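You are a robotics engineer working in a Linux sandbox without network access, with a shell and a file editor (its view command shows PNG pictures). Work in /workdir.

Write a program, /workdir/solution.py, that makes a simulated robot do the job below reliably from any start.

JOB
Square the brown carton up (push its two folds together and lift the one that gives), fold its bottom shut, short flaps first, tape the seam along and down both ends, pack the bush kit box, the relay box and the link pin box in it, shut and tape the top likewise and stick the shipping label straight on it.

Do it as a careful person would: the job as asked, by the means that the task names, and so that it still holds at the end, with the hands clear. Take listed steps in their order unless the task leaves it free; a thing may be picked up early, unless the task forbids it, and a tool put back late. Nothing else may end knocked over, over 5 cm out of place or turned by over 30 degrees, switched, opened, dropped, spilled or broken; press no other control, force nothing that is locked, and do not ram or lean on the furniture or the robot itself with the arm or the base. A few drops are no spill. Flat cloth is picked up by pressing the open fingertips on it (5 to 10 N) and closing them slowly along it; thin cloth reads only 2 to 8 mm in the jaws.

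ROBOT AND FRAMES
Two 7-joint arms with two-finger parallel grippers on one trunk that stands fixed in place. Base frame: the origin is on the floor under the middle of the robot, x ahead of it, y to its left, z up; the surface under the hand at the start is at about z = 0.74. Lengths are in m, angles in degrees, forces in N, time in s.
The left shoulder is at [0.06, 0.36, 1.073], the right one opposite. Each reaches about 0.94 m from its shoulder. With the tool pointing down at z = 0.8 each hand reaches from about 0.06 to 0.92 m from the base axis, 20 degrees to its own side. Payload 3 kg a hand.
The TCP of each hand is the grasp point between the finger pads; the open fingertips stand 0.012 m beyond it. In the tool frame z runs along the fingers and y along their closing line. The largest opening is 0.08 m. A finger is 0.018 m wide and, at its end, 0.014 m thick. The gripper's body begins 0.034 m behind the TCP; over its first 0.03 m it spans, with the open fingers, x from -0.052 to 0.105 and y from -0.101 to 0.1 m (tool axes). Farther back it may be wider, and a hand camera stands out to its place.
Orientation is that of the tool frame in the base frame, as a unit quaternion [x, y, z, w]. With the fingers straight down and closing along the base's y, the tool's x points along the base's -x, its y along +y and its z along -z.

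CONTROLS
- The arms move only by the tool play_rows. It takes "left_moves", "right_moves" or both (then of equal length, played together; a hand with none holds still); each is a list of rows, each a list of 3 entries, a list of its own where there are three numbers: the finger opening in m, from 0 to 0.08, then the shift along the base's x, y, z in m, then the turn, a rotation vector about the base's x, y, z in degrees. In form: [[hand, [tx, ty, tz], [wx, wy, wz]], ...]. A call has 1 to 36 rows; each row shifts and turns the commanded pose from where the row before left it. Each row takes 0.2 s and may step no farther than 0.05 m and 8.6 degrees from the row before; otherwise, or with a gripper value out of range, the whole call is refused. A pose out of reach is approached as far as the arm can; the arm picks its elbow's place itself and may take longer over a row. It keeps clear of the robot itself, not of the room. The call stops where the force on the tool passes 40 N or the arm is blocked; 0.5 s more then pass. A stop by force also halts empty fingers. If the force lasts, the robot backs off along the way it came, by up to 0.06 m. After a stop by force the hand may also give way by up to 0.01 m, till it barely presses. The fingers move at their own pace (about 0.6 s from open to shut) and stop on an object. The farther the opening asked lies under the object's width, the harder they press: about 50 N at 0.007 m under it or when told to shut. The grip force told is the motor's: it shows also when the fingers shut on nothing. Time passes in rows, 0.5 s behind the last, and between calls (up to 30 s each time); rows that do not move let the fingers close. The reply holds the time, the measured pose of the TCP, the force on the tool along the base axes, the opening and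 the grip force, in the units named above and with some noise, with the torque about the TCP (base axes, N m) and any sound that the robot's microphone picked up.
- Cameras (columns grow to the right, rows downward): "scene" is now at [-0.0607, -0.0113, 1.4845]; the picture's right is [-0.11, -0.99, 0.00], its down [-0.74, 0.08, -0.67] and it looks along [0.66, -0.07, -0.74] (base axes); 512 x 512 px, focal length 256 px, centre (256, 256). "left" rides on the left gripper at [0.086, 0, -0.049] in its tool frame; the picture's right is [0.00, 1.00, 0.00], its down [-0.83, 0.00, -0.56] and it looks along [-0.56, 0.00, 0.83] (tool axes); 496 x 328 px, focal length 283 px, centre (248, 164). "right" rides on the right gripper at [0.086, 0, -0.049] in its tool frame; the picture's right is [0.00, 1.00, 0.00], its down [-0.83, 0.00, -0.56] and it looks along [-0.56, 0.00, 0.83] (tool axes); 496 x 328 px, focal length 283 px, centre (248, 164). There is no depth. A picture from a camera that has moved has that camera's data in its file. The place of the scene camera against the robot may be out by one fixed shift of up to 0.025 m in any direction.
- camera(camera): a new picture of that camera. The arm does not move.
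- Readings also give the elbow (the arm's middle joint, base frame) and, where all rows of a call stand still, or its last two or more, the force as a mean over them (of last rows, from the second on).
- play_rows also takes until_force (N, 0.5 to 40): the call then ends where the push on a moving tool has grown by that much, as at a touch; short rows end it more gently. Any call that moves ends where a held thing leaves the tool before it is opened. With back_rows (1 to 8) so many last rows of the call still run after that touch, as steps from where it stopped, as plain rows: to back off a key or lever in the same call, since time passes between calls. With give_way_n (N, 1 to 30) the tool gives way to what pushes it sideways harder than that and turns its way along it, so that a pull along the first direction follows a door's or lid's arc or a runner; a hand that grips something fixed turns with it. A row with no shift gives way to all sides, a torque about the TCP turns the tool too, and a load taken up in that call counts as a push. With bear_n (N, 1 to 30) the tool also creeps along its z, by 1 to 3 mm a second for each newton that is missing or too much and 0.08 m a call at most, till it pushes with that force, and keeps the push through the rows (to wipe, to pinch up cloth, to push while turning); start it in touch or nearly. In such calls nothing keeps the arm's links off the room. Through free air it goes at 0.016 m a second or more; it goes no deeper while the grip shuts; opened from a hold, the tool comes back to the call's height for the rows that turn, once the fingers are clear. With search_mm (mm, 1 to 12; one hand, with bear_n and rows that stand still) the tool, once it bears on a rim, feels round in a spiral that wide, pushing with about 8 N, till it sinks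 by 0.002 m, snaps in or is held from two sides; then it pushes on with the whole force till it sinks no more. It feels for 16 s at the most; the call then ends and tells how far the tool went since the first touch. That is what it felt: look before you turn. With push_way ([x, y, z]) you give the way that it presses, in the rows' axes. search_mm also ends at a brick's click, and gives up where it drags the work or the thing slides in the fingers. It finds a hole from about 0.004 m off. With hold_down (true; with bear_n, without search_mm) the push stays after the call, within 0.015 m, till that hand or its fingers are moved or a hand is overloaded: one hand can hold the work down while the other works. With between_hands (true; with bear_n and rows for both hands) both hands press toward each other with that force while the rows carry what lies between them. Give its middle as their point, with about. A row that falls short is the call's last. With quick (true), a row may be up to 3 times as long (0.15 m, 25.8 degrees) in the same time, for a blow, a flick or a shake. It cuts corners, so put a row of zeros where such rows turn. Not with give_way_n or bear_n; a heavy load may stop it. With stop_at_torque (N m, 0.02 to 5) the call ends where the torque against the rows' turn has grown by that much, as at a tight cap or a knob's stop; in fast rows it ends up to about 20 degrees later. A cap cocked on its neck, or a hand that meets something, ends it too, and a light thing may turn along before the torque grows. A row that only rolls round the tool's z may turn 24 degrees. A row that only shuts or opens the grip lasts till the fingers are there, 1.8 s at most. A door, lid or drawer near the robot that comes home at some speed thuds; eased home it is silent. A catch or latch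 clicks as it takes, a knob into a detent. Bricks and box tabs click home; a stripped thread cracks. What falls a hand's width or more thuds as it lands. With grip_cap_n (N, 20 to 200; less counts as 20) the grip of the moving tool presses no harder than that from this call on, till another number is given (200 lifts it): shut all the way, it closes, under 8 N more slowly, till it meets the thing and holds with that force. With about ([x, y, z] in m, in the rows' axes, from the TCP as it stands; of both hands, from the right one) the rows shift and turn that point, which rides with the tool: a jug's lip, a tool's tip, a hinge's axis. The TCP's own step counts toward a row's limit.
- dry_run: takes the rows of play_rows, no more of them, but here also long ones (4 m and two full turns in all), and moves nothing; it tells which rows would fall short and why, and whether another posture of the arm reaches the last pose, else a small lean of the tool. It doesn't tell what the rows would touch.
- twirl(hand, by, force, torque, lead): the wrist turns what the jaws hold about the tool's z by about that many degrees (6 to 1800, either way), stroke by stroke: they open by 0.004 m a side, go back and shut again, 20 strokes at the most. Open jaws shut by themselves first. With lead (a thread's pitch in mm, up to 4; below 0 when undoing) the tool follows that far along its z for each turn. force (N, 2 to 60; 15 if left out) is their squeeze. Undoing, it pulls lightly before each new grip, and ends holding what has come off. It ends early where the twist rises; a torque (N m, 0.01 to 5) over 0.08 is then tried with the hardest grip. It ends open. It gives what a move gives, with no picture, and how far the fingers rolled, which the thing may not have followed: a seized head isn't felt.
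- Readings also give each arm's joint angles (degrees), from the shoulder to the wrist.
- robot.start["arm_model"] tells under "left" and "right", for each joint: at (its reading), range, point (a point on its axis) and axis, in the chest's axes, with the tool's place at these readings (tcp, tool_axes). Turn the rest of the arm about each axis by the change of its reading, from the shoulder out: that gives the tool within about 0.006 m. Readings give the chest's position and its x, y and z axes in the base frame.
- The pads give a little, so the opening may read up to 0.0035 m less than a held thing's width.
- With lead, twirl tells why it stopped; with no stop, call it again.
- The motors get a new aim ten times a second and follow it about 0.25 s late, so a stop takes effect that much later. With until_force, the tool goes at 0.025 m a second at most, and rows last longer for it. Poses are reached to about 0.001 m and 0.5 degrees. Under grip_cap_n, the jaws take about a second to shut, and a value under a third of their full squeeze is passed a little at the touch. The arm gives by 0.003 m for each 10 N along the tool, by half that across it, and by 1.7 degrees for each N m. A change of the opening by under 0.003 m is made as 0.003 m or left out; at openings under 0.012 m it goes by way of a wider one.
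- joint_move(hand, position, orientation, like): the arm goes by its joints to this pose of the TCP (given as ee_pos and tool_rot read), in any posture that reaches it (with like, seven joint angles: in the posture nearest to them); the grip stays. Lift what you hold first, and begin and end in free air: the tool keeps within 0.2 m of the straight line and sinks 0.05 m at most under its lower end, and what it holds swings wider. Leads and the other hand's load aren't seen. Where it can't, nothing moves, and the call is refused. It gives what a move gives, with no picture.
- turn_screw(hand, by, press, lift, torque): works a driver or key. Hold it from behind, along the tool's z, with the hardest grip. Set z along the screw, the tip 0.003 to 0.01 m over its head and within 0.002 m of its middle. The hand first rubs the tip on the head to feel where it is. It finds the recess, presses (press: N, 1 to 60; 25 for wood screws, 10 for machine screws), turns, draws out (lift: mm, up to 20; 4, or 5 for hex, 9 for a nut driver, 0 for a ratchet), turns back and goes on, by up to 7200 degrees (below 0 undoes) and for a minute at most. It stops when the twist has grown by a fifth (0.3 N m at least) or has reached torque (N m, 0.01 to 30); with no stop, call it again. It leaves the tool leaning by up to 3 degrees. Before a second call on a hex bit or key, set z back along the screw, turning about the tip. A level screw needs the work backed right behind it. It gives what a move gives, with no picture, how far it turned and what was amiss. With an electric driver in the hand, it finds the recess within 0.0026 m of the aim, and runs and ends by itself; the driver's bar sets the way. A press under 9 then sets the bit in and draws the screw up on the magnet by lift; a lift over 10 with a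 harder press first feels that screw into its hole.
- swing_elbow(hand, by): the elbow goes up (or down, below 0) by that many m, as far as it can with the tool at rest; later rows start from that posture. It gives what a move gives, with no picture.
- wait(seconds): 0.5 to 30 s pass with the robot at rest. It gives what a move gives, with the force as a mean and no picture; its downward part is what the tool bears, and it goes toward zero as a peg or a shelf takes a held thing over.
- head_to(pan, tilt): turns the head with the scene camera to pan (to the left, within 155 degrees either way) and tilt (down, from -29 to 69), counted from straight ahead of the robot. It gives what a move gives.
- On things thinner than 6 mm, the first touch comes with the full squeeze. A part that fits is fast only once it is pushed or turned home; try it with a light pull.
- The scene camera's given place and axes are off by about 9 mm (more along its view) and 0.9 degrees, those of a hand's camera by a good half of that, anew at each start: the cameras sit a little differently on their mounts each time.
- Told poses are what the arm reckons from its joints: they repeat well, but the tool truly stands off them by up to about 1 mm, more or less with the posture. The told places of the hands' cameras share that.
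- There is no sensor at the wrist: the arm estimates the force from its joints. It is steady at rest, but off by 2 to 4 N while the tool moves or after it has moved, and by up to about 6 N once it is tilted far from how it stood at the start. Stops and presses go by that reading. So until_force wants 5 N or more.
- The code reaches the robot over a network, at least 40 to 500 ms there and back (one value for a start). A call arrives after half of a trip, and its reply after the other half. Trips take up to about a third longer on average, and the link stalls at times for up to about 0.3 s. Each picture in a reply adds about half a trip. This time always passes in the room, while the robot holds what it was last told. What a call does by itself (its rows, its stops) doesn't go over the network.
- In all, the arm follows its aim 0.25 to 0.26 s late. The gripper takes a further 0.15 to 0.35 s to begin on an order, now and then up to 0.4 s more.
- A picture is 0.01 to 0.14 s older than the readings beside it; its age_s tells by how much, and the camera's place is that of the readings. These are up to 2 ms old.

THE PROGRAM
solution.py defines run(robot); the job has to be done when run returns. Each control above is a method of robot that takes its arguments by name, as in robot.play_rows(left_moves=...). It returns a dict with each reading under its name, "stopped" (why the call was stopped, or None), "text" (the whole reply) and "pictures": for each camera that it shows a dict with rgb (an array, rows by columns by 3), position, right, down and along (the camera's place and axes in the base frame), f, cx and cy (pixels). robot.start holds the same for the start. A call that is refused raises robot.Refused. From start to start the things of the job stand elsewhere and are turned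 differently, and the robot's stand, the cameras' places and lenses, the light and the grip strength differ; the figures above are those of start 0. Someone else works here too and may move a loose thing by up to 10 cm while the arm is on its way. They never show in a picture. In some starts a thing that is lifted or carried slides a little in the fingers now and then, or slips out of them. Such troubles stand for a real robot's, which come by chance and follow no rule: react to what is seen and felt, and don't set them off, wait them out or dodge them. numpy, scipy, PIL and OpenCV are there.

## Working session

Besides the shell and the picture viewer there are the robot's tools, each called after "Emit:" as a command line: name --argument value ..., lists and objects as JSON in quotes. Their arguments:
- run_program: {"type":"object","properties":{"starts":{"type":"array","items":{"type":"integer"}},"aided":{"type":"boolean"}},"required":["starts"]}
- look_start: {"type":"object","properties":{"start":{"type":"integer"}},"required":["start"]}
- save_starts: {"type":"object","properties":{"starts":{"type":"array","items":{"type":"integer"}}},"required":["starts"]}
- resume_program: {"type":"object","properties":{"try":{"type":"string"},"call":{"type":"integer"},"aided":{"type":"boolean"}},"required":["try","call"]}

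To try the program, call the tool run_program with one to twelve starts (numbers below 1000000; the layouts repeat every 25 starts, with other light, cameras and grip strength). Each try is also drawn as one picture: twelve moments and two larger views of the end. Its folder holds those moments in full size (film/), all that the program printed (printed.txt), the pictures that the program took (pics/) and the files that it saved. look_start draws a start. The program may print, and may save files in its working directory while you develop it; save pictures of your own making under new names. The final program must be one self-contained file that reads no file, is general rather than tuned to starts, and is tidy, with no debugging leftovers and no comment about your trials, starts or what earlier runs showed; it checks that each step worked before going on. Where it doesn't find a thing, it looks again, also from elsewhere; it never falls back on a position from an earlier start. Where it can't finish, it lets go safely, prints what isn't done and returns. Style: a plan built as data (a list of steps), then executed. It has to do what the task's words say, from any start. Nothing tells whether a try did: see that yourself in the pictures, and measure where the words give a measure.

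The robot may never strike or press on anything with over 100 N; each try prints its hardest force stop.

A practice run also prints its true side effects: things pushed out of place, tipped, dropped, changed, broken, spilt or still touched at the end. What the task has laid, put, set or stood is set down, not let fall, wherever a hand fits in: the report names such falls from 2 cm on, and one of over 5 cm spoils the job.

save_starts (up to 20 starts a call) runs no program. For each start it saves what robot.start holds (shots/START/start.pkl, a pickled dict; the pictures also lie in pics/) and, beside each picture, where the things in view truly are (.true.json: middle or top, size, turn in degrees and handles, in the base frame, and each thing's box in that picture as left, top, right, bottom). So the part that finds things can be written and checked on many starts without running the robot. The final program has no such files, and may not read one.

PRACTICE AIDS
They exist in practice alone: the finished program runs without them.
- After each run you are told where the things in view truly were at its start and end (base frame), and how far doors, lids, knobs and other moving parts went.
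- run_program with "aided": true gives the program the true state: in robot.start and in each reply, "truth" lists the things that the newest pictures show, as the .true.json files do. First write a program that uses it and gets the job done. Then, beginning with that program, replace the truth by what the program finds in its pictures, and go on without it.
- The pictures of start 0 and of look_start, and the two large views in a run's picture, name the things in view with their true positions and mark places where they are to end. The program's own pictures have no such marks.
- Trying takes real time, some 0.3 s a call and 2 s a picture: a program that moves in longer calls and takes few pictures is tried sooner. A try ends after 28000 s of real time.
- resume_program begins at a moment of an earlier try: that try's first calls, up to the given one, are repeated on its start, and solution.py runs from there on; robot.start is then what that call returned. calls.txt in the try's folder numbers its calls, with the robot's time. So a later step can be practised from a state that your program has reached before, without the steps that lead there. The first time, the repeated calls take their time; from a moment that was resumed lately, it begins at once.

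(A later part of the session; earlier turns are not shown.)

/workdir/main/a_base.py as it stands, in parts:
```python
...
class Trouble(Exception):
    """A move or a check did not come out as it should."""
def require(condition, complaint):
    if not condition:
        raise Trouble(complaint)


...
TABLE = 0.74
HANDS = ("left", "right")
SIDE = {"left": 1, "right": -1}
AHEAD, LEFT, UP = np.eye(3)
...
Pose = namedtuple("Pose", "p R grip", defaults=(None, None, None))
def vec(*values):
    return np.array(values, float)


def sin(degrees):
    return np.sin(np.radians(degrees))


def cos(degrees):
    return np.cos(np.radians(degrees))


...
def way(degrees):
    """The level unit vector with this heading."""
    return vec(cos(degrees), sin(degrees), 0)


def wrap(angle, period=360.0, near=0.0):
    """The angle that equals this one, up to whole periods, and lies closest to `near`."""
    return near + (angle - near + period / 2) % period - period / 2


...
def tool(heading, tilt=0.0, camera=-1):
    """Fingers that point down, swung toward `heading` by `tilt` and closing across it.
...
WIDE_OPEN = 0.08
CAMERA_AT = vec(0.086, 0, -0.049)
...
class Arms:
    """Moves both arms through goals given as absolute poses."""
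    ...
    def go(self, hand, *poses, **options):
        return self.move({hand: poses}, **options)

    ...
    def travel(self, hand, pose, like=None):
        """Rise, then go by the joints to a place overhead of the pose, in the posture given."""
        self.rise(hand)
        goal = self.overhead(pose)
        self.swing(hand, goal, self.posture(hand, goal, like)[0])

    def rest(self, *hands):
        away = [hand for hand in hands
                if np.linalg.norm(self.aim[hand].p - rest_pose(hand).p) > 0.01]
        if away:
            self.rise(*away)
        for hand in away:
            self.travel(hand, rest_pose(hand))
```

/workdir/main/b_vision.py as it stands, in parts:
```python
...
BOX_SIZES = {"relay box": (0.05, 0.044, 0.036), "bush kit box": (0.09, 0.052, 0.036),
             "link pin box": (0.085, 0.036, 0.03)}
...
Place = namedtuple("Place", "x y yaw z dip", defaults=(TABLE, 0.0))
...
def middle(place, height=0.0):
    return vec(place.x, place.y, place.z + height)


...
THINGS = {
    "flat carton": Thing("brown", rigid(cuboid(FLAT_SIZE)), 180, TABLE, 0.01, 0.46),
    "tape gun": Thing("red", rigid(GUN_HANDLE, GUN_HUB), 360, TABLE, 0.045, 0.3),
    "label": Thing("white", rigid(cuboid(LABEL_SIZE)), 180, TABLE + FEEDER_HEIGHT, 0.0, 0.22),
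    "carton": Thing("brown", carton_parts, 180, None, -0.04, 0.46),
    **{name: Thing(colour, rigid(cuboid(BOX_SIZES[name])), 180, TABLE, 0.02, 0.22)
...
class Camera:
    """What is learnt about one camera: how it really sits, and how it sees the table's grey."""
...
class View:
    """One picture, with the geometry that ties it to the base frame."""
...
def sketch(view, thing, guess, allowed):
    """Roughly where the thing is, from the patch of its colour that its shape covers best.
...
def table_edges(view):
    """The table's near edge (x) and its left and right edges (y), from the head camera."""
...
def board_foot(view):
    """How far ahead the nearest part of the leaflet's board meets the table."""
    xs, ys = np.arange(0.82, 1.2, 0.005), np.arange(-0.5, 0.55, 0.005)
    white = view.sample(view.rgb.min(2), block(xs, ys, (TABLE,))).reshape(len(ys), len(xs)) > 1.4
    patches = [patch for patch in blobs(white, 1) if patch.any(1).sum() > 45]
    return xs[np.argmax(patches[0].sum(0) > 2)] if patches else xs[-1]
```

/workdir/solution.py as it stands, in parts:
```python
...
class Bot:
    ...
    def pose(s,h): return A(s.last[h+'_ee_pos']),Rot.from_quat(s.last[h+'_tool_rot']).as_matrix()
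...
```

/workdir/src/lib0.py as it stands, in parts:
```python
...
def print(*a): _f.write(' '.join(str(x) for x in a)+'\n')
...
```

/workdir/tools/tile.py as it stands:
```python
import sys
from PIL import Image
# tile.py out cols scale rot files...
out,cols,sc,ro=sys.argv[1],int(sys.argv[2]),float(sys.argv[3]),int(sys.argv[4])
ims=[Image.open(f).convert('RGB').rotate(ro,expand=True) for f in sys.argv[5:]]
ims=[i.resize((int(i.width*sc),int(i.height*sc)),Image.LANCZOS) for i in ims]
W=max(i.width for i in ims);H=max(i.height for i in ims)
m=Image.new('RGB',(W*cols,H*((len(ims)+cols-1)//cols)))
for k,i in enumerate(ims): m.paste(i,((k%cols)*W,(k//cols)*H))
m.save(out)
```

```bash
cd /workdir && for i in 31 32 33 34 35 36; do echo "#### ex$i"; cat src/ex$i.py; done
```

```text
#### ex31
def run(robot):
    b=Bot(robot); Y=A(0,1,0); X=A(1,0,0); b.grip={'left':0.07,'right':0.07}; C=A(0.68,0.03,0.8435); KT=('front top','back top','carton@')
    def inner(s,ang,r=0.058,up=0):
        o=Y*s; t=np.radians(ang); R=tool(-90*s,20,-1); tip=C+o*0.0765+(o*np.sin(t)+Z*np.cos(t))*r+(-o*np.cos(t)+Z*np.sin(t))*0.002
        return tip-R[:,2]*0.012-R[:,0]*0.009+Z*up,R,0.06
    def sp(ang,look=False,up=0,**kw):
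        b.both([inner(1,ang,up=up)],[inner(-1,ang,up=up)],**{'step':0.01,**kw}); status(b,'a%d'%ang)
        if look: b.tr(name='a%d'%ang,keys=KT)
    for c,hd,ht,to in((A(0.65,0.245,0),142,0.036,A(0.64,0.62,0)),(A(0.824,0.265,0),170,0.03,A(0.76,0.62,0))):
        R=tool(hd,0); p=c+Z*(0.74+ht-0.01); b.go('left',(p+Z*0.25,R,0.08),(p+Z*0.04,R)); b.go('left',(p,R),step=0.02); b.go('left',(None,None,0.0),grip_cap_n=25)
        q=to+Z*p[2]; R=tool(90,0); b.go('left',(p+Z*0.08,None),(q+Z*0.08,R),(q+Z*0.01,R)); b.go('left',(q+Z*0.0005,R),step=0.005); b.go('left',(None,None,0.08)); b.go('left',(q+Z*0.25,R))
    b.go('left',(A(0.6,0.3,1.08),DOWN))
    sp(-6,up=0.06,step=0.04); sp(-6,True)
    for a in(15,30,45,60,80,100): sp(a,a in(30,60,100))
    for a in(80,60,40): sp(a,a==40)
    sp(40,up=0.1,step=0.03)
    home={'left':(A(0.6,0.3,1.08),DOWN),'right':(A(0.6,-0.3,1.08),DOWN)}; b.both([home['left']],[home['right']])
    for h,c,hd,ht,off,lat,base in(('left',A(0.64,0.62,0),-90,0.036,0.016,0.032,0),('right',A(0.807,-0.333,0),5,0.036,0.003,0.022,0),('left',A(0.76,0.62,0),-90,0.03,0.0,-0.02,0.036)):
        tl=30 if not base else 15; sg=1 if h=='left' else -1
        R=tool(hd,tl); p=c-dirv(hd)*off+Z*(0.74+ht-0.010)-R[:,2]*0.012+Z*0.004*tl/30
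        if h=='right': b.go(h,(None,tool(90,tl)))
        b.go(h,(p+Z*0.2,R,0.08),(p+Z*0.05,R)); b.go(h,(p,R),step=0.02); b.go(h,(None,None,0.0),grip_cap_n=25); print('grip',b.last[h+'_grip_width'])
        R2=tool(-90*sg,tl); q=A(C[0],C[1]-sg*lat,p[2]+0.007+base)
        b.go(h,(A(p[0],p[1],0.98),R),(A(q[0],q[1],0.98),R2)); b.go(h,(q+Z*0.09,R2),step=0.02); b.tr(keys=KT)
        b.go(h,(q,R2),step=0.005,until_force=6); print('down',np.round(b.pose(h)[0]-q,4),b.force(h)); b.tr(name='in%d'%(ht*1000+off*1000),keys=KT+('box',)); b.tr(h,'h%d'%(ht*1000+off*1000),keys=KT+('box',))
        b.go(h,(None,None,b.last[h+'_grip_width']+0.012)); b.go(h,(b.cmd[h][0]+Z*0.2,None),step=0.02); b.tr(h,'o%d'%(ht*1000+off*1000),keys=KT+('box',)); b.go(h,home[h])
    def outer(s,ang,r=0.06,up=0):
        o=Y*s; t=np.radians(ang); R=tool(-90*s,55,-1); tip=C+o*0.0765+(o*np.sin(t)+Z*np.cos(t))*r+(o*np.cos(t)-Z*np.sin(t))*0.002
        return tip-R[:,2]*0.012+R[:,0]*0.009+Z*up,R,0.08
    b.tr(name='packed',keys=KT)
#### ex32
def run(robot):
    b=Bot(robot); Y=A(0,1,0); X=A(1,0,0); b.grip={'left':0.06,'right':0.06}; C=A(0.68,0.03,0.8435); KT=('front top','back top','inside')
    home={'left':(A(0.6,0.3,1.08),DOWN),'right':(A(0.6,-0.3,1.08),DOWN)}
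    h='right'; R=tool(185,0); p=A(0.807,-0.333,0.766); b.go(h,(p+Z*0.25,R,0.08),(p+Z*0.04,R)); b.go(h,(p,R),step=0.02); b.go(h,(None,None,0.0),grip_cap_n=25)
    q=A(0.65,-0.55,p[2]); R=tool(90,0); b.go(h,(p+Z*0.08,None),(q+Z*0.08,R),(q+Z*0.01,R)); b.go(h,(q+Z*0.0005,R),step=0.005); b.go(h,(None,None,0.08)); b.go(h,(q+Z*0.2,R))
    for nm,h,c,ht,off,lat,base in(('re','left',A(0.64,0.62,0),0.036,0.020,0.029,0),('bu','right',A(0.65,-0.55,0),0.036,0.002,0.024,0),('li','left',A(0.759,0.619,0),0.03,0.0,-0.02,0.036)):
        tl=30 if not base else 0; sg=1 if h=='left' else -1; hd=-90*sg
        R=tool(hd,tl); p=c-dirv(hd)*off+Z*(0.74+ht-0.001)
        b.go(h,(p+Z*0.25,R,0.08),(p+Z*0.05,R)); b.go(h,(p,R),step=0.02); b.go(h,(None,None,0.0),grip_cap_n=25); print('grip',b.last[h+'_grip_width'])
        q=A(C[0],C[1]-sg*lat,p[2]+0.0075+base)
        b.go(h,(A(p[0],p[1],0.98),R),(A(q[0],q[1],0.98),R)); b.go(h,(q+Z*0.09,R),step=0.02)
        b.go(h,(q,R),step=0.005,until_force=6); print('down',np.round(b.pose(h)[0]-q,4),b.force(h)); b.tr(h,'h'+nm,keys=KT+('box',))
        b.go(h,(None,None,b.last[h+'_grip_width']+0.012)); b.go(h,(b.cmd[h][0]+Z*0.2,None),step=0.02); b.tr(h,'o'+nm,keys=KT+('box',)); b.go(h,home[h])
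    def outer(s,ang,r=0.06,out=0,up=0):
        o=Y*s; t=np.radians(ang); R=tool(-90*s,60,-1); tip=C+o*0.0765+(o*np.sin(t)+Z*np.cos(t))*r+(o*np.cos(t)-Z*np.sin(t))*0.002
        return tip-R[:,2]*0.012+R[:,0]*0.009+Z*up+o*out,R,0.08
    b.tr(name='packed',keys=KT)
    def ou(ang,look=False,out=0,up=0,**kw):
        b.both([outer(1,ang,0.06,out,up)],[outer(-1,ang,0.06,out,up)],**{'step':0.01,**kw}); status(b,'a%d'%ang)
        if look: b.tr(name='u%d'%ang,keys=KT)
    ou(55,out=0.03,up=0.12,step=0.04); ou(55,out=0.03,step=0.04); ou(25); 
    for a in(0,-10,-20,-30): ou(a,True); ou(a+35,True)
#### ex33
def run(robot):
    b=Bot(robot); b.grip={'left':0.07,'right':0.03}
    def lab(tag,cam='right'):
        b.truth={}; b.cam(cam,tag); t=b.truth.get('shipping label'); print(tag,t and {k:v for k,v in t.items() if k not in('name','box')},b.force('right'),b.last['right_grip_width'])
    def side(hd,a,cam=1):
        h=dirv(hd); t=np.radians(a); z=h*np.cos(t)-Z*np.sin(t); x=np.cross(Z,h)*cam; return np.column_stack([x,np.cross(z,x),z])
    b.cam('scene'); print([t for n,t in b.truth.items() if 'leaflet' in n or 'feeder' in n or 'label' in n])
    jgo(b,'right',A(0.88,-0.08,1.0),tool(30,35,-1),[15,25,0,85,0,40,-165]); b.cam('right','leaf')
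    L=A(0.933,-0.275,0.815); h=dirv(19); E=L-h*0.057; R=side(19,45,1); p=E+h*0.018-R[:,2]*0.012
    jgo(b,'right',p-h*0.05+Z*0.15,R,[10,48,-2,85,80,9,4]); lab('l0')
    b.go('right',(p-h*0.04,R,0.03),step=0.02); b.go('right',(p,R),step=0.005); lab('l1')
    b.go('right',(None,None,0.0)); lab('l2')
    for k,(a,u) in enumerate(((0.02,0.005),(0.05,0.015),(0.10,0.03),(0.11,0.08))):
        b.go('right',(p-h*a+Z*u,R),step=0.005); lab('m%d'%k)
    lab('s','scene')
#### ex34
def run(robot):
    b=Bot(robot); b.grip={'left':0.08,'right':0.0}
    C=A(0.699,0.065,0.919); d=dirv(25); n=dirv(115); L=C-n*0.035
    def lab(tag,cam='left'):
        b.truth={}; b.cam(cam,tag); t=b.truth.get('shipping label')
        if t: e=A(t['centre'])-L; print(tag,'s%.3f l%.3f h%.3f'%(e@d,e@n,e[2]),t['yaw'],t['tilt'],t['foot_top_z'],b.force('right'),b.force('left'))
    def side(hd,a,cam=1):
        h=dirv(hd); t=np.radians(a); z=h*np.cos(t)-Z*np.sin(t); x=np.cross(Z,h)*cam; return np.column_stack([x,np.cross(z,x),z])
    def to(tag,s,h,a,g=None,**kw):
        R=side(25,a); b.go('right',(L+d*s+Z*h-R[:,2]*0.012,R,g),**{'step':0.005,'turn':3,**kw})
        if tag: lab(tag)
    jgo(b,'left',A(0.66,0.22,0.99),tool(-70,35,-1),[0,40,10,110,30,60,-60]); b.go('left',(None,None,0.08))
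    b.go('right',(b.cmd['right'][0]+Z*0.15,None))
    to('a',-0.02,0.11,45,step=0.04,turn=8); to('b',-0.022,0.075,35); to('c',-0.022,0.06,35); to('d',-0.027,0.045,38); to('e',-0.030,0.03,42); to('f',-0.033,0.018,45)
    to('g',-0.033,0.018,45,0.012); to('h',-0.05,0.018,45); to('i',-0.07,0.02,45); to('j',-0.10,0.04,45)
#### ex35
def run(robot):
    b=Bot(robot); b.grip={'left':0.08,'right':0.0}
    C=A(0.699,0.065,0.919); d=dirv(25); n=dirv(115); L=C-n*0.035
    def lab(tag,cam='scene'):
        b.truth={}; b.cam(cam,tag); t=b.truth.get('shipping label')
        if t: e=A(t['centre'])-L; print(tag,'s%.3f l%.3f h%.3f'%(e@d,e@n,e[2]),t['yaw'],t['tilt'],t['foot_top_z'],b.force('right'),b.force('left'))
    def side(hd,a,cam=1):
        h=dirv(hd); t=np.radians(a); z=h*np.cos(t)-Z*np.sin(t); x=np.cross(Z,h)*cam; return np.column_stack([x,np.cross(z,x),z])
    def to(tag,s,h,a,g=None,**kw):
        R=side(25,a); b.go('right',(L+d*s+Z*h-R[:,2]*0.012,R,g),**{'step':0.005,'turn':3,**kw})
        if tag: lab(tag,'left')
    def pr(s,h,t=15,g=0.025):
        R=tool(205,t,-1); return L+d*s+Z*h-R[:,2]*0.012-R[:,0]*0.009*min(1,t/8),R,g
    p,R,g=pr(0.06,0.08); jgo(b,'left',p+n*0.05,R,[0,45,0,60,0,100,-150]); b.go('left',pr(0.05,0.03))
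    b.go('left',pr(0.05,-0.004),step=0.005); lab('p','left')
    to('g',-0.033,0.018,45,0.012); to('h',-0.043,0.018,45); to('i',-0.053,0.018,45); to('j',-0.07,0.02,45); to('k',-0.10,0.04,45)
    b.go('right',(b.cmd['right'][0]+Z*0.05-n*0.12,None)); jgo(b,'right',A(0.6,-0.35,1.08),DOWN,[10,5,4,115,0,60,15])
    for s in(0.025,0,-0.02,-0.038):
        b.go('left',(b.cmd['left'][0]+Z*0.012,None),pr(s,0.012),step=0.01); b.go('left',pr(s,-0.004),step=0.005); lab('q%d'%(s*1000),'left')
    b.go('left',pr(0,0.1)); lab('e','left')
#### ex36
def run(robot):
    b=Bot(robot); b.grip={'left':0.06,'right':0.06}
    top=b.last['clock']>200; HL=0.8435 if top else 0.9175; HS=HL-0.004
    KT=(('top flap',) if top else ('bottom flap',))+('left wall','inside')
    home={'left':(A(0.6,0.3,1.08),DOWN),'right':(A(0.6,-0.3,1.08),DOWN)}; HQ=[10,5,4,115,0,60,15]
    C=A(0.68,0.03,0) if top else A(0.692,0.0445,0); seam=0 if top else 94; W=A(0.68,0.04,0)
    for h in home: jgo(b,h,*home[h],HQ)
    if top: off=-dirv(seam)*0.112; R=tool(seam,0,-1)@rot(Z,90)
    else: off=dirv(seam+90)*0.0765; R=tool(seam+90,0,1)@rot(Z,90)
    zt=Z*(HL+0.054)
    b.go('left',(C+off+zt+Z*0.07,R,0.04)); b.go('left',(C+off+zt,None)); b.go('left',(None,None,0.0)); way=[]
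    for f in np.linspace(0,1,8)[1:]:
        Q=rot(Z,(25-seam)*f); way.append((C+(W-C)*f+Q@off+zt+Z*0.001,Q@R))
    b.go('left',*way); status(b,'turned',1); b.go('left',(None,None,0.04)); b.go('left',(b.cmd['left'][0]+Z*0.07,None),(A(0.6,0.25,1.1),None)); b.tr(name='t',keys=KT)
    d=dirv(25); n=dirv(115)
    def flap(hd,half,hz,ang,r,tilt,g,side=1,up=0,out=0):
        m=dirv(hd); t=np.radians(ang); R=tool(hd,tilt,-1); e=m*np.sin(t)+Z*np.cos(t); o=(-m*np.cos(t)+Z*np.sin(t))*side
        tip=W+Z*(hz+up)-m*(half+out)+e*r+o*0.002
        return tip-R[:,2]*0.012+R[:,0]*0.009*np.clip(o@R[:,0]*6,-1,1),R,g
    def pair(tag,hl,half,hz,ang,r,tilt,g,look=False,step=0.01,**kw):
        b.both([flap(hl,half,hz,ang,r,tilt,g,**kw)],[flap(hl+180,half,hz,ang,r,tilt,g,**kw)],step=step); status(b,tag+str(ang))
        if look: b.tr(name=tag+str(ang),keys=KT)
    def enter(hl,half,hz,ang,r,tilt,g,ql,qr,**kw):
        for h,hd,q in(('left',hl,ql),('right',hl+180,qr)): p,R,_=flap(hd,half,hz,ang,r,tilt,g,**kw); jgo(b,h,p,R,q)
    def lift(): b.both([(b.cmd['left'][0]+Z*0.12,None)],[(b.cmd['right'][0]+Z*0.12,None)],step=0.02)
    QL=[-12,16,26,123,60,45,-124]; QR=[20,45,0,70,30,70,-60]
    if not top:
        enter(-65,0.0765,HL,-20,0.058,20,0.06,QL,QR,side=-1,up=0.08)
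        pair('s',-65,0.0765,HL,6,0.058,20,0.06,side=-1,up=0.06,step=0.04)
        for a in(6,-15,-30,-45,-60,-80,-100,-80,-60,-40): pair('s',-65,0.0765,HL,a,0.058,20,0.06,a in(-100,-40),side=-1)
        lift()
    enter(205,0.112,HS,-10,0.06,0,0.04,[-5,62,55,55,-45,85,-120],[-10,30,50,115,-30,45,10],up=0.05)
    for a,r,t in((-10,0.06,0),(0,0.06,0),(20,0.06,4),(40,0.055,8),(60,0.05,10),(80,0.045,10),(92,0.04,10),(100,0.04,10)): pair('f',205,0.112,HS,a,r,t,0.04,a in(40,92,100))
    lift(); b.tr(name='short',keys=KT)
    for h in home: b.go(h,(b.cmd[h][0]+A(-0.03,0.12 if h=='left' else -0.12,0.03),None))
    enter(-65,0.0765,HL,-55,0.06,40,0.08,QL,QR,up=0.1,out=0.025)
    pair('l',-65,0.0765,HL,-55,0.06,40,0.08,out=0.025,step=0.03)
    for a,r,t in((-35,0.06,42),(-15,0.06,45),(5,0.06,50),(25,0.06,55),(42,0.06,55),(55,0.055,55),(72,0.05,55),(93,0.05,55)): pair('l',-65,0.0765,HL,a,r,t,0.08,a in(5,42,93))
    lift(); b.tr(name='long',keys=KT)
```

```bash
cd /workdir && sed -n '/^def tool/,$p' src/kin.py; grep -n "GP\b\|RO\b" src/kin.py | head; echo; cat src/ex23.py | head -30; echo; cat tools/mockbot.py; cat tools/M; ls runs | tail -3; ls runs/$(ls runs | tail -1)
```

```text
def tool(heading,tilt,cam=1):
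    h=dirv(heading); t=np.radians(tilt); z=h*np.sin(t)-Z*np.cos(t); x=cam*(h*np.cos(t)+Z*np.sin(t))
    return np.column_stack([x,np.cross(z,x),z])
GP=A(-0.06,-0.0185,0.003); RO=A(0.141,-0.05,0)
def gp(roller,d,psi):
    G=gunframe(d,psi); return roller+G@(GP-RO),G@DOWN
def extra(b): return [l for l in b.last['text'].split('\n') if not l.startswith(('left_','right_','chest','head','clock'))]
def jgo(b,h,p,R,like,depth=0):
    if not hasattr(b,'K'): b.K={k:Kin(b.r.start,k) for k in('left','right')}
    K=b.K[h]; q,e=K.ik(A(p),R,np.radians(like),100,0.0)
    try: return jmove(b,h,p,R,np.degrees(q))
    except b.r.Refused as x:
        print('refused',depth,x)
        if depth>2: raise
    q0=np.radians(b.last[h+'_joint angles']); qm=(q0+q)/2; pm,Rm=K.fk(qm)[:2]; pm[2]=max(pm[2],(p[2]+b.pose(h)[0][2])/2)
    jgo(b,h,pm,Rm,np.degrees(qm),depth+1); return jgo(b,h,p,R,np.degrees(q),depth+1)
38:GP=A(-0.06,-0.0185,0.003); RO=A(0.141,-0.05,0)
40:    G=gunframe(d,psi); return roller+G@(GP-RO),G@DOWN

def run(robot):
    b=Bot(robot); K={h:Kin(robot.start,h) for h in('left','right')}
    C=A(0.699,0.067,0.9185); d=dirv(25); n=dirv(115); KB=('back bottom','front bottom','tape','inside')
    R=tool(25,15); tip=C+d*0.035
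    jmove(b,'right',tip+Z*0.10-R[:,2]*0.012,R,[11,46,35,69,-32,59,-157]); status(b,'r',1)
    b.go('right',(tip+Z*0.06-R[:,2]*0.012,R,0.08))
    b.ramp=True
    for h,g in((0.03,0.08),(0.015,0.06),(0.005,0.04),(-0.002,0.03)):
        b.go('right',(tip+Z*h-R[:,2]*0.012,R,g),step=0.005); status(b,'h%g'%h); b.tr(name='h%d'%(h*1000),keys=KB)
    def to(tag,s,h,psi,look=False,**kw):
        b.go('left',gp(C+d*s+Z*h,d,psi),**{'step':0.005,'turn':3,**kw})
        print(tag,'s%.3f h%.3f psi%d'%(s,h,psi),'Fl d%.1f z%.1f Tn%.2f; Fr d%.1f z%.1f'%(b.force('left')@d,b.force('left')[2],A(b.last['left_ft_torque'])@n,b.force('right')@d,b.force('right')[2]),np.round(b.last['left_joint angles']).astype(int).tolist())
        if look: b.tr(name=tag,keys=KB)
    p2,R2=gp(C-d*0.16+Z*0.05,d,-10); b.go('left',(p2+n*0.15,R2)); status(b,'a',1)
    to('pre',-0.15,-0.055,-10,step=0.04); to('pre',-0.135,-0.055,-10,True); to('in',-0.120,-0.055,-10,True); to('up',-0.120,-0.004,-10)
    for a in (30,60,90):
        t=np.radians(a); to('c%d'%a,-0.113-0.010*np.cos(t),0.0115*np.sin(t),-10)
    to('t1',-0.09,0.010,-10); to('t2',-0.075,0.010,-10,True)
    b.go('right',(b.cmd['right'][0]+Z*0.02,None),step=0.005); b.tr(name='lift',keys=KB)
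    b.go('right',(b.cmd['right'][0]+Z*0.03-n*0.2,None)); 
    to('t3',-0.03,0.010,0); to('t4',0.03,0.010,15); to('t5',0.08,0.010,35,True)
    R=tool(105,45); tip=C-n*0.045-d*0.02
    jmove(b,'right',tip+Z*0.1-n*0.1-R[:,2]*0.012,R,[41,44,-23,83,70,66,66])
    b.go('right',(tip+Z*0.03-R[:,2]*0.012,R,0.06)); b.go('right',(tip+Z*0.001-R[:,2]*0.012,R,0.06),step=0.01); status(b,'hold',1)
    to('t6',0.113,0.010,48,True)
    for a in (30,60,90):
        t=np.radians(a); to('c%d'%a,0.113+0.009*np.sin(t),0.010*np.cos(t),48)
    for h in (0.015,0.03,0.05): to('w%d'%(h*1000),0.113+0.007,-h,48,True)

"""Kinematic stand-in for the robot: follows rows with its own IK and reports reach, joint margins and arm distance."""
import numpy as np, pickle
from scipy.spatial.transform import Rotation as Rot
ns={}; exec("import numpy as np\nfrom scipy.spatial.transform import Rotation as Rot\ndef A(*a): return np.array(a[0] if len(a)==1 else a,float)\ndef unit(v): v=A(v); return v/np.linalg.norm(v)\n"+open('/workdir/src/kin.py').read().split('def Q(R)')[0],ns)
Kin=ns['Kin']; H=('left','right')
def segd(a,b,c,d):
    t=np.linspace(0,1,9)[:,None]; P=a+(b-a)*t; v=d-c; u=np.clip((P-c)@v/max(v@v,1e-9),0,1)[:,None]
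    return np.linalg.norm(P-c-u*v,axis=1).min()
class Refused(Exception): pass
class Mock:
    Refused=Refused
    def __init__(s,start=0,q=None,verbose=True,gain=0.005):
        s.st=pickle.load(open(f'/workdir/shots/{start}/start.pkl','rb')); s.K={h:Kin(s.st,h) for h in H}
        s.q={h:np.radians(q[h]) if q and h in q else s.K[h].q0.copy() for h in H}; s.g={h:0.08 for h in H}
        s.cmd={h:s.K[h].fk(s.q[h])[:2] for h in H}; s.t=0; s.n=0; s.verbose=verbose; s.gain=gain; s.log=[]
        s.start={**s.st,**s.reply()}
    def caps(s,h):
        p,R,P,X=s.K[h].fk(s.q[h]); z=R[:,2]; f=P[6]
        return [(P[1],P[3],.065,'upper'),(P[3],P[4],.06,'fore'),(P[4],f-z*0.107,.055,'wrist'),(f-z*0.107,f,.048,'flange'),(p-z*0.07-R[:,1]*0.075,p-z*0.07+R[:,1]*0.075,.035,'hand'),(p-z*0.07,p-z*0.07+R[:,0]*0.09,.02,'cam'),(p,p-z*0.04,.015,'finger')]
    def gap(s): return min((segd(a[0],a[1],b[0],b[1])-a[2]-b[2]-(0.087 if not {'finger','cam'}&{a[3],b[3]} else 0.02),a[3]+'/'+b[3]) for a in s.caps('left') for b in s.caps('right'))
    def low(s,h): return min((min(a[0][2],a[1][2])-a[2],a[3]) for a in s.caps(h)[:4])
    def reply(s):
        o={'clock':s.t,'stopped':None,'text':'','pictures':{}}
        for h in H:
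            p,R,P,X=s.K[h].fk(s.q[h])
            o.update({h+'_ee_pos':p.tolist(),h+'_tool_rot':Rot.from_matrix(R).as_quat().tolist(),h+'_wrist_force':[0,0,0],h+'_ft_torque':[0,0,0],h+'_grip_width':s.g[h],h+'_grasp_force':0,h+'_joint angles':np.degrees(s.q[h]).round(1).tolist(),h+'_elbow':P[3].tolist()})
        return o
    def note(s,hs,m,e,gap,low):
        s.n+=1; bad=max(e.values())>3e-3 or gap[0]<0.0 or min(m.values())<6
        s.log.append((dict(m),dict(e),gap,bad))
        if s.verbose or bad and s.verbose is not None: print('%3d'%s.n,*['%s m%2d e%d z%.2f %s'%(h[0],m[h],e[h]*1000,low[h],str(np.degrees(s.q[h]).round().astype(int).tolist()).replace(' ','')) for h in hs],'gap %.3f %s'%gap if gap[0]<0.03 else '','<<<' if bad else '')
    def play_rows(s,left_moves=None,right_moves=None,**kw):
        rows={h:r for h,r in zip(H,(left_moves,right_moves)) if r}; m={h:99 for h in rows}; e={h:0 for h in rows}; gap=(9,''); low={h:9 for h in rows}
        for i in range(len(next(iter(rows.values())))):
            for h,r in rows.items():
                g,t,w=r[i]; assert np.linalg.norm(t)<=0.0501 and np.linalg.norm(w)<=24 and 0<=g<=0.08,r[i]
                p,R=s.cmd[h]; s.cmd[h]=(p+t,Rot.from_rotvec(w,degrees=True).as_matrix()@R); s.g[h]=g
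                s.q[h],er=s.K[h].ik(*s.cmd[h],s.q[h],iters=10,centre=s.gain); m[h]=min(m[h],s.K[h].margin(s.q[h])); e[h]=max(e[h],er); low[h]=min(low[h],s.low(h)[0])
            gap=min(gap,s.gap()); s.t+=0.2
        s.t+=0.6; s.note(rows,m,e,gap,low); return s.reply()
    def joint_move(s,hand,position,orientation,like=None):
        K=s.K[hand]; s.cmd[hand]=(np.array(position),Rot.from_quat(orientation).as_matrix())
        s.q[hand],e=K.ik(*s.cmd[hand],np.radians(like) if like is not None else s.q[hand],iters=100,centre=0.0); s.t+=4
        s.note([hand],{hand:K.margin(s.q[hand])},{hand:e},s.gap(),{hand:s.low(hand)[0]}); return s.reply()
    def camera(s,camera): return {**s.reply(),'pictures':{camera:{'rgb':np.zeros((8,8,3),np.uint8)}}}
    def wait(s,seconds): return s.reply()
    def head_to(s,pan,tilt): return s.reply()
#!/bin/bash
W=400 /workdir/tools/L ${1:-80} | sed 's/; red tape.*//' | awk '/^SOUND/{printf "(%s) ",$0; next}1' | sed "s/SOUND \['heard: //g; s/'\]//g"; d=$(ls -d /workdir/runs/*/ | tail -1); tail -1 $d/calls.txt
051_start0
052_start0
053_start0
calls.txt
f100.png
f40.png
f92.png
film
film.png
l42.png
l5.png
l93.png
log.txt
long.png
pics
printed.txt
short.png
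solution.py
t.png
```

```bash
cd /workdir && python - <<'E'
import json,glob
for s in (0,12):
    d=json.load(open(f'shots/{s}/pics/000_scene.true.json'))
    for t in (d['things'] if isinstance(d,dict) else d): print({k:v for k,v in t.items() if k!='box'})
    print()
E
```

```text
{'name': 'bush kit box', 'centre': [0.807, -0.333, 0.758], 'size': [0.09, 0.052, 0.036], 'yaw': 5.0, 'tilt': 0, 'foot_top_z': [0.74, 0.776]}
{'name': 'brown carton inside', 'top': [0.671, 0.071, 0.818], 'size': [0.208, 0.138], 'yaw': -97.0}
{'name': 'relay box', 'centre': [0.65, 0.245, 0.758], 'size': [0.05, 0.044, 0.036], 'yaw': -128.0, 'tilt': 0, 'foot_top_z': [0.74, 0.776]}
{'name': 'link pin box', 'centre': [0.824, 0.265, 0.755], 'size': [0.085, 0.036, 0.03], 'yaw': -10.0, 'tilt': 0, 'foot_top_z': [0.74, 0.77]}
{'name': 'shipping label', 'centre': [0.933, -0.275, 0.815], 'size': [0.076, 0.114, 0.0], 'yaw': -71.0, 'tilt': 0, 'foot_top_z': [0.814, 0.816]}
{'name': 'brown carton back bottom flap', 'centre': [0.609, -0.072, 0.751], 'handles': [[0.575, -0.104, 0.751]], 'moves': 'turns', 'axis': [-0.12, -0.99, 0.0], 'pivot': [0.647, -0.077, 0.751], 'now': 0.0, 'shut_open': [90.0, 0.0]}
{'name': 'brown carton back wall', 'centre': [0.697, -0.083, 0.751], 'moves': 'turns', 'axis': [-0.99, 0.12, 0.0], 'pivot': [0.684, -0.192, 0.749], 'now': 178.0, 'shut_open': [90.0, 0.0]}
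{'name': 'brown carton left bottom flap', 'centre': [0.635, 0.111, 0.748], 'handles': [[0.603, 0.091, 0.749]], 'moves': 'turns', 'axis': [-0.12, -0.99, 0.03], 'pivot': [0.673, 0.106, 0.748], 'now': 0.0, 'shut_open': [90.0, 0.0]}
{'name': 'brown carton back top flap', 'centre': [0.785, -0.094, 0.751], 'handles': [[0.815, -0.097, 0.751]], 'moves': 'turns', 'axis': [0.12, 0.99, 0.0], 'pivot': [0.747, -0.089, 0.751], 'now': 0.0, 'shut_open': [90.0, 0.0]}
{'name': 'brown carton front bottom flap', 'centre': [0.627, 0.076, 0.742], 'handles': [[0.602, 0.115, 0.742]], 'moves': 'turns', 'axis': [0.12, 0.99, 0.0], 'pivot': [0.665, 0.072, 0.742], 'now': 0.0, 'shut_open': [90.0, 0.0]}
{'name': 'brown carton left wall', 'centre': [0.719, 0.101, 0.748], 'moves': 'turns', 'axis': [-0.99, 0.12, 0.0], 'pivot': [0.71, 0.026, 0.749], 'now': 2.0, 'shut_open': [90.0, 0.0]}
{'name': 'brown carton left top flap', 'centre': [0.804, 0.09, 0.748], 'handles': [[0.833, 0.087, 0.748]], 'moves': 'turns', 'axis': [0.12, 0.99, -0.03], 'pivot': [0.766, 0.095, 0.748], 'now': 0.0, 'shut_open': [90.0, 0.0]}
{'name': 'brown carton front top flap', 'centre': [0.803, 0.055, 0.742], 'handles': [[0.833, 0.052, 0.742]], 'moves': 'turns', 'axis': [-0.12, -0.99, 0.0], 'pivot': [0.765, 0.06, 0.742], 'now': 0.0, 'shut_open': [90.0, 0.0]}
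{'name': 'label feeder', 'centre': [0.958, -0.266, 0.777], 'size': [0.12, 0.118, 0.075], 'yaw': -71.0, 'tilt': 0, 'foot_top_z': [0.74, 0.815]}
{'name': 'red tape gun', 'centre': [0.818, 0.395, 0.769], 'size': [0.307, 0.125, 0.058], 'yaw': -4.0, 'tilt': 0, 'foot_top_z': [0.74, 0.798], 'handles': [[0.724, 0.383, 0.769]]}

{'name': 'brown carton', 'centre': [0.688, 0.037, 0.742], 'size': [0.22, 0.101, 0.004], 'yaw': -72.0, 'tilt': 0, 'foot_top_z': [0.74, 0.743]}
{'name': 'bush kit box', 'centre': [0.581, -0.306, 0.758], 'size': [0.09, 0.052, 0.036], 'yaw': -69.0, 'tilt': 0, 'foot_top_z': [0.74, 0.776]}
{'name': 'brown carton inside', 'top': [0.646, 0.024, 0.818], 'size': [0.208, 0.138], 'yaw': -72.0}
{'name': 'relay box', 'centre': [0.831, 0.23, 0.758], 'size': [0.05, 0.044, 0.036], 'yaw': -79.0, 'tilt': 0, 'foot_top_z': [0.74, 0.776]}
{'name': 'link pin box', 'centre': [0.646, 0.228, 0.755], 'size': [0.085, 0.036, 0.03], 'yaw': 150.0, 'tilt': 0, 'foot_top_z': [0.74, 0.77]}
{'name': 'shipping label', 'centre': [0.708, -0.307, 0.815], 'size': [0.076, 0.114, 0.0], 'yaw': -77.0, 'tilt': 0, 'foot_top_z': [0.814, 0.816]}
{'name': 'brown carton back bottom flap', 'centre': [0.649, -0.132, 0.751], 'handles': [[0.631, -0.175, 0.751]], 'moves': 'turns', 'axis': [0.3, -0.95, 0.0], 'pivot': [0.685, -0.121, 0.751], 'now': 0.0, 'shut_open': [90.0, 0.0]}
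{'name': 'brown carton left wall', 'centre': [0.678, 0.071, 0.748], 'moves': 'turns', 'axis': [-0.95, -0.3, 0.0], 'pivot': [0.7, -0.001, 0.749], 'now': 2.0, 'shut_open': [90.0, 0.0]}
{'name': 'brown carton left bottom flap', 'centre': [0.597, 0.045, 0.748], 'handles': [[0.575, 0.013, 0.749]], 'moves': 'turns', 'axis': [0.3, -0.95, 0.03], 'pivot': [0.633, 0.057, 0.748], 'now': 0.0, 'shut_open': [90.0, 0.0]}
{'name': 'label feeder', 'centre': [0.733, -0.301, 0.777], 'size': [0.12, 0.118, 0.075], 'yaw': -77.0, 'tilt': 0, 'foot_top_z': [0.74, 0.815]}
{'name': 'red tape gun', 'centre': [0.815, 0.367, 0.769], 'size': [0.307, 0.125, 0.058], 'yaw': -1.0, 'tilt': 0, 'foot_top_z': [0.74, 0.798], 'handles': [[0.721, 0.351, 0.769]]}
{'name': 'brown carton left top flap', 'centre': [0.759, 0.096, 0.748], 'handles': [[0.787, 0.105, 0.748]], 'moves': 'turns', 'axis': [-0.3, 0.95, -0.03], 'pivot': [0.722, 0.085, 0.748], 'now': 0.0, 'shut_open': [90.0, 0.0]}
{'name': 'brown carton front bottom flap', 'centre': [0.604, 0.01, 0.742], 'handles': [[0.564, 0.036, 0.742]], 'moves': 'turns', 'axis': [-0.3, 0.95, 0.0], 'pivot': [0.64, 0.022, 0.742], 'now': 0.0, 'shut_open': [90.0, 0.0]}
{'name': 'brown carton front top flap', 'centre': [0.773, 0.064, 0.742], 'handles': [[0.801, 0.073, 0.742]], 'moves': 'turns', 'axis': [0.3, -0.95, 0.0], 'pivot': [0.737, 0.052, 0.742], 'now': 0.0, 'shut_open': [90.0, 0.0]}
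{'name': 'brown carton back wall', 'centre': [0.733, -0.106, 0.751], 'moves': 'turns', 'axis': [-0.95, -0.3, 0.0], 'pivot': [0.767, -0.211, 0.749], 'now': 178.0, 'shut_open': [90.0, 0.0]}
```

```bash
cd /workdir && sed -n 25,45p src/kin.py; grep -l "gunframe\|GP" src/ex*.py; for i in 19 20 21 22; do echo "## $i"; grep -n "GP\|grip_cap\|0.0)" src/ex$i.py | head -8; done; python tools/tile.py view/a.png 2 1 0 start0/pics/000_scene.png start0/pics/000_left.png 2>&1 | tail -1
```

```text
    def margin(s,q): return np.degrees(np.minimum(q-s.lim[:,0],s.lim[:,1]-q).min())
def Q(R): return Rot.from_matrix(R).as_quat().tolist()
def jmove(b,h,p,R,like=None):
    kw={} if like is None else {'like':[float(x) for x in like]}
    rep=b.note(b.r.joint_move(hand=h,position=A(p).tolist(),orientation=Q(R),**kw)); b.cmd[h]=(A(p),R)
    if rep['stopped']: print('JSTOP',rep['stopped']); b.cmd[h]=b.pose(h)
    return rep
def gunframe(d,psi):
    c,s=np.cos(np.radians(psi)),np.sin(np.radians(psi))
    gx=-Z*c-d*s; gy=-(d*c-Z*s); return np.column_stack([gx,gy,np.cross(gx,gy)])
def tool(heading,tilt,cam=1):
    h=dirv(heading); t=np.radians(tilt); z=h*np.sin(t)-Z*np.cos(t); x=cam*(h*np.cos(t)+Z*np.sin(t))
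    return np.column_stack([x,np.cross(z,x),z])
GP=A(-0.06,-0.0185,0.003); RO=A(0.141,-0.05,0)
def gp(roller,d,psi):
    G=gunframe(d,psi); return roller+G@(GP-RO),G@DOWN
def extra(b): return [l for l in b.last['text'].split('\n') if not l.startswith(('left_','right_','chest','head','clock'))]
def jgo(b,h,p,R,like,depth=0):
    if not hasattr(b,'K'): b.K={k:Kin(b.r.start,k) for k in('left','right')}
    K=b.K[h]; q,e=K.ik(A(p),R,np.radians(like),100,0.0)
    try: return jmove(b,h,p,R,np.degrees(q))
src/ex19.py
src/ex27.py
src/ex5.py
src/ex6.py
## 19
6:    G=rot(Z,-4); c=A(0.818,0.395,0.769); p=c+G@GP; R=G@DOWN
8:    b.go('left',(p+Z*0.05,R,0.06)); b.go('left',(p,R),step=0.02); b.go('left',(p,R,0.0),n=5); b.go('left',(p+Z*0.3,R),step=0.03)
14:        b.go('right',(tip+Z*h-R[:,2]*0.012,R,g),step=0.005); status(b,'h%g'%h); b.tr(name='h%d'%(h*1000),keys=KB)
## 20
## 21
## 22
16:    for h in (0.015,0.03,0.05): to('w%d'%(h*1000),0.1125+0.006,-h,48,True)
```

```bash
cd /workdir && cat > main/c_scene.py <<'E'


# ---------------------------------------------------------------------------------------------
# Finding things
# ---------------------------------------------------------------------------------------------

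def vantage(target, side, distance, slant=28):
    """The hand pose whose camera sees the target from that side, `slant` off the vertical."""
    R = tool(side + 180, slant - 28)
    eye = target + distance * (way(side) * sin(slant) + UP * cos(slant))
    return Pose(eye - R @ CAMERA_AT, R, WIDE_OPEN)


class Scene:
    """Looks for the things on the table and keeps track of where they are."""

    def __init__(self, arms):
        self.arms = arms
        self.cameras = {name: Camera(name) for name in ("scene",) + HANDS}
        self.places = {}
        self.near, self.far, self.left, self.right = 0.45, 1.1, 0.8, -0.8

    def snap(self, name):
        picture = self.arms.call("camera", camera=name)["pictures"][name]
        opening = self.arms.opening(name) if name in HANDS else None
        return View(self.cameras[name], picture, opening)

    def overview(self):
        self.arms.rest(*HANDS)
        return self.snap("scene")

    def view_from(self, hand, pose):
        self.arms.reach(hand, pose)
        return self.snap(hand)

    def on_table(self, x, y, margin=0.0):
        return self.near + margin < x < self.far and self.right + margin < y < self.left - margin

    def spot(self, name, view, around=None):
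        """Where the thing seems to be in one picture, or None."""
        thing = THINGS[name]

        def allowed(x, y):
            close = around is None or np.hypot(x - around.x, y - around.y) < 0.16
            return close and self.on_table(x, y, -0.03)

        return sketch(view, thing, Place(0, 0, 0, thing.foot), allowed)

    def search(self, name):
        """Find a thing roughly: with the head camera, or else from over parts of the table."""
        place = self.spot(name, self.overview())
        for hand in HANDS:
            for y in (0.1, 0.35, 0.55):
                if place is None:
                    target = vec(0.76, y * SIDE[hand], TABLE)
                    place = self.spot(name, self.view_from(hand, vantage(target, 180, 0.46)))
            self.arms.rest(hand)
        require(place is not None, f"the {name} is not to be seen")
        self.places[name] = place
        return place

    def inspect(self, name, hand, heading=0.0):
        """Measure a thing from close by; look elsewhere if it is no longer where it was."""
        thing = THINGS[name]
        for attempt in range(4):
            known = self.places.get(name) or self.search(name)
            target = middle(known, thing.height)
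            view = self.view_from(hand, vantage(target, heading + 180, thing.distance))
            place, share = self.spot(name, view, known), 0.0
            if place is not None:
                place, share = fit([view], thing, place, dict(x=0.02, y=0.02, yaw=15))
            if share < 0.5:
                self.places.pop(name)
                continue
            self.places[name] = place
            if np.hypot(place.x - known.x, place.y - known.y) < 0.035:
                return place
        raise Trouble(f"the {name} cannot be made out")

    def both_views(self, target, side, distance=0.46, slant=28):
        """A picture from each hand, taken from mirrored sides of the target."""
        return [self.view_from(hand, vantage(target, side * SIDE[hand], distance, slant))
                for hand in HANDS]

    def survey(self):
        """Learn how the cameras sit from the flat carton's outline, and find everything."""
        self.arms.call("head_to", pan=0, tilt=42)
        flat = self.search("flat carton")
        flat = flat._replace(yaw=wrap(flat.yaw, 180, -90))
        overview = self.snap("scene")
        views = self.both_views(middle(flat), 90)
        views += [self.view_from(hand, vantage(middle(flat) + LEFT * 0.17 * SIDE[hand], 180, 0.46))
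                  for hand in HANDS]
        thing, doubt = THINGS["flat carton"], dict(x=0.05, y=0.05, yaw=15)
        flat = self.spot("flat carton", views[0]) or flat
        flat = flat._replace(yaw=wrap(flat.yaw, 180, -90))
        flat, share = fit(views + [overview], thing, flat, doubt, calibrate=True)
        require(share > 0.6, "the flat carton's outline is unclear")
        self.places["flat carton"] = flat
        self.near, self.left, self.right = table_edges(overview)
        self.far = board_foot(overview)
        for name in (*BOX_SIZES, "tape gun", "label"):
            self.places[name] = self.spot(name, overview)
E
python - <<'E'
s=open('/workdir/main/a_base.py').read()
s=s.replace('''    def rest(self, *hands):''','''    def reach(self, hand, pose, like=None):
        """Get to a pose: straight where it is close, else by way of a place overhead of it."""
        aim = self.aim[hand]
        turned = Rotation.from_matrix(pose.R @ aim.R.T).magnitude()
        if np.linalg.norm((pose.p - aim.p)[:2]) > 0.12 or turned > np.radians(45):
            self.travel(hand, pose, like)
        aim = self.aim[hand]
        if np.linalg.norm(pose.p - aim.p) > 1e-4 or pose.grip != aim.grip or turned > 1e-3:
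            self.go(hand, pose)

    def rest(self, *hands):''')
open('/workdir/main/a_base.py','w').write(s)
E
cat > main/dev.py <<'E'


# ======================= development harness (not part of the final program) ==================
import pickle, time, base64, traceback, zlib
_log = open('log.txt', 'w', buffering=1)
def print(*a): _log.write(' '.join(str(x) for x in a) + '\n')
def r3(v, k=3): return str(np.round(np.asarray(v, float), k).tolist()).replace(' ', '')
def ri(v): return str(np.round(np.asarray(v, float)).astype(int).tolist()).replace(' ', '')
SHOTS = []
class Spy:
    def __init__(s, robot, n=0):
        s.robot = robot; s.start = robot.start; s.Refused = robot.Refused; s.n = n; s.truth = {}; s.last = dict(robot.start); s.verbose = False
    def __getattr__(s, name):
        if name.startswith('__'): raise AttributeError(name)
        def call(**kw):
            try: rep = getattr(s.robot, name)(**kw)
            except s.Refused as e:
                print('   REFUSED', name, str(e)[:80]); raise
            finally: s.n += 1
            s.last.update(rep)
            if name == 'camera':
                t = rep.get('truth') or []; t = t['things'] if isinstance(t, dict) else t
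                s.truth.update({x['name']: x for x in t}); c = kw['camera']; p = dict(rep['pictures'][c])
                p['rgb'] = cv2.imencode('.png', p['rgb'])[1]
                SHOTS.append(dict(n=s.n, camera=c, picture=p, opening=rep.get(c + '_grip_width'), truth={x['name']: x for x in t}, step=STEP[0], hand=[s.last.get(c + k) for k in ('_ee_pos', '_tool_rot')]))
            snd = [l[7:].strip() for l in rep['text'].split('\n') if l.startswith('heard')]
            if snd and (s.verbose or not all(x == 'rip' for x in snd)): print('   #%d heard' % s.n, *snd)
            if rep['stopped'] and 'as was asked' not in rep['stopped']: print('   #%d STOP' % s.n, rep['stopped'][:90], ri(s.last['left_wrist_force']), ri(s.last['right_wrist_force']))
            for k in rep:
                if 'out of reach' in k: print('   #%d FAR' % s.n, k[:5], str(rep[k])[:60], ri(s.last[k.split()[0] + '_joint angles']))
            if s.verbose and name != 'camera': print('   #%d' % s.n, name[:4], *['%s %s F%s g%.3f q%s' % (h[0], r3(s.last[h + '_ee_pos']), ri(s.last[h + '_wrist_force']), s.last[h + '_grip_width'], ri(s.last[h + '_joint angles'])) for h in HANDS if h + '_moves' in kw or kw.get('hand') == h])
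            return rep
        return call
STEP = ['']; SPY = [None]
def true_place(name):
    T = SPY[0].truth
    if name == 'flat carton':
        t = T.get('brown carton inside')
        if t: u, a = way(t['yaw']), way(t['yaw'] + 90); p = vec(*t['top']) + 0.075 * u + 0.045 * a; return p[0], p[1], t['yaw']
    t = T.get({'tape gun': 'red tape gun', 'label': 'shipping label'}.get(name, name))
    if t and 'centre' in t: return t['centre'][0], t['centre'][1], t['yaw'] + 90 * (name == 'label')
def true_carton():
    T = SPY[0].truth; o = []
    t = T.get('brown carton inside')
    if t: o.append('%s %d' % (r3(t['top']), t['yaw']))
    for k in ('bottom', 'top'):
        o.append(k[0] + ':' + ','.join('%d' % T[n]['now'] if n in T else '-' for n in ('brown carton %s %s flap' % (w, k) for w in ('front', 'back', 'left', 'right'))))
    if 'brown carton left wall' in T: o.append('w%d' % T['brown carton left wall']['now'])
    return ' '.join(o)
_fit = fit
def fit(views, thing, guess, doubt, **kw):
    place, share = _fit(views, thing, guess, doubt, **kw)
    name = next((n for n, t in THINGS.items() if t is thing), '?'); t = true_place(name) if SPY[0] else None
    if name == 'carton': print('   fit carton', r3(place[:2], 4), '%.1f z%.3f' % place[2:4], ri(place[4:]), 'q%.2f' % share, '| true', true_carton())
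    else: print('   fit', name, r3(place[:2]), '%.1f' % place.yaw, 'q%.2f' % share, 'err %.1f %.1f %.1f' % ((place.x - t[0]) * 1e3, (place.y - t[1]) * 1e3, wrap(place.yaw - t[2], thing.period)) if t else '')
    return place, share
def save_shots(): pickle.dump(SHOTS, open('shots.pkl', 'wb'))
E
cat > src/g1.py <<'E'
def run(robot):
    SPY[0]=robot=Spy(robot); arms=Arms(robot); sc=Scene(arms)
    try:
        t=time.time(); sc.survey(); print('survey',robot.n,robot.last['clock'],time.time()-t,r3([sc.near,sc.far,sc.left,sc.right]),[k for k,v in sc.places.items() if v is None])
        for c in sc.cameras.values(): print('  ',c.name,r3(c.mount*1000,1))
        for n in (*BOX_SIZES,'tape gun','label'):
            STEP[0]=n; t=true_place(n)
            if sc.places.get(n) is None and t: sc.places[n]=Place(*t,THINGS[n].foot)
            p=sc.places[n]; h='left' if p.y>0 else 'right'; arms.rest(*[k for k in HANDS if k!=h])
            v=sc.view_from(h,vantage(middle(p,THINGS[n].height),180,THINGS[n].distance)); g=sc.spot(n,v,p)
            if g is None: print('   miss',n); g=p
            fit([v],THINGS[n],g,dict(x=.02,y=.02,yaw=15))
    except Exception: print(traceback.format_exc())
    print('end',robot.n,robot.last['clock']); save_shots()
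E
cat main/a_base.py main/b_vision.py main/c_scene.py main/dev.py src/g1.py > solution.py; python -c "import ast;ast.parse(open('solution.py').read())"; df -h . | tail -1
```

```text
/dev/vda        252G  1.9G   80G   3% /
```

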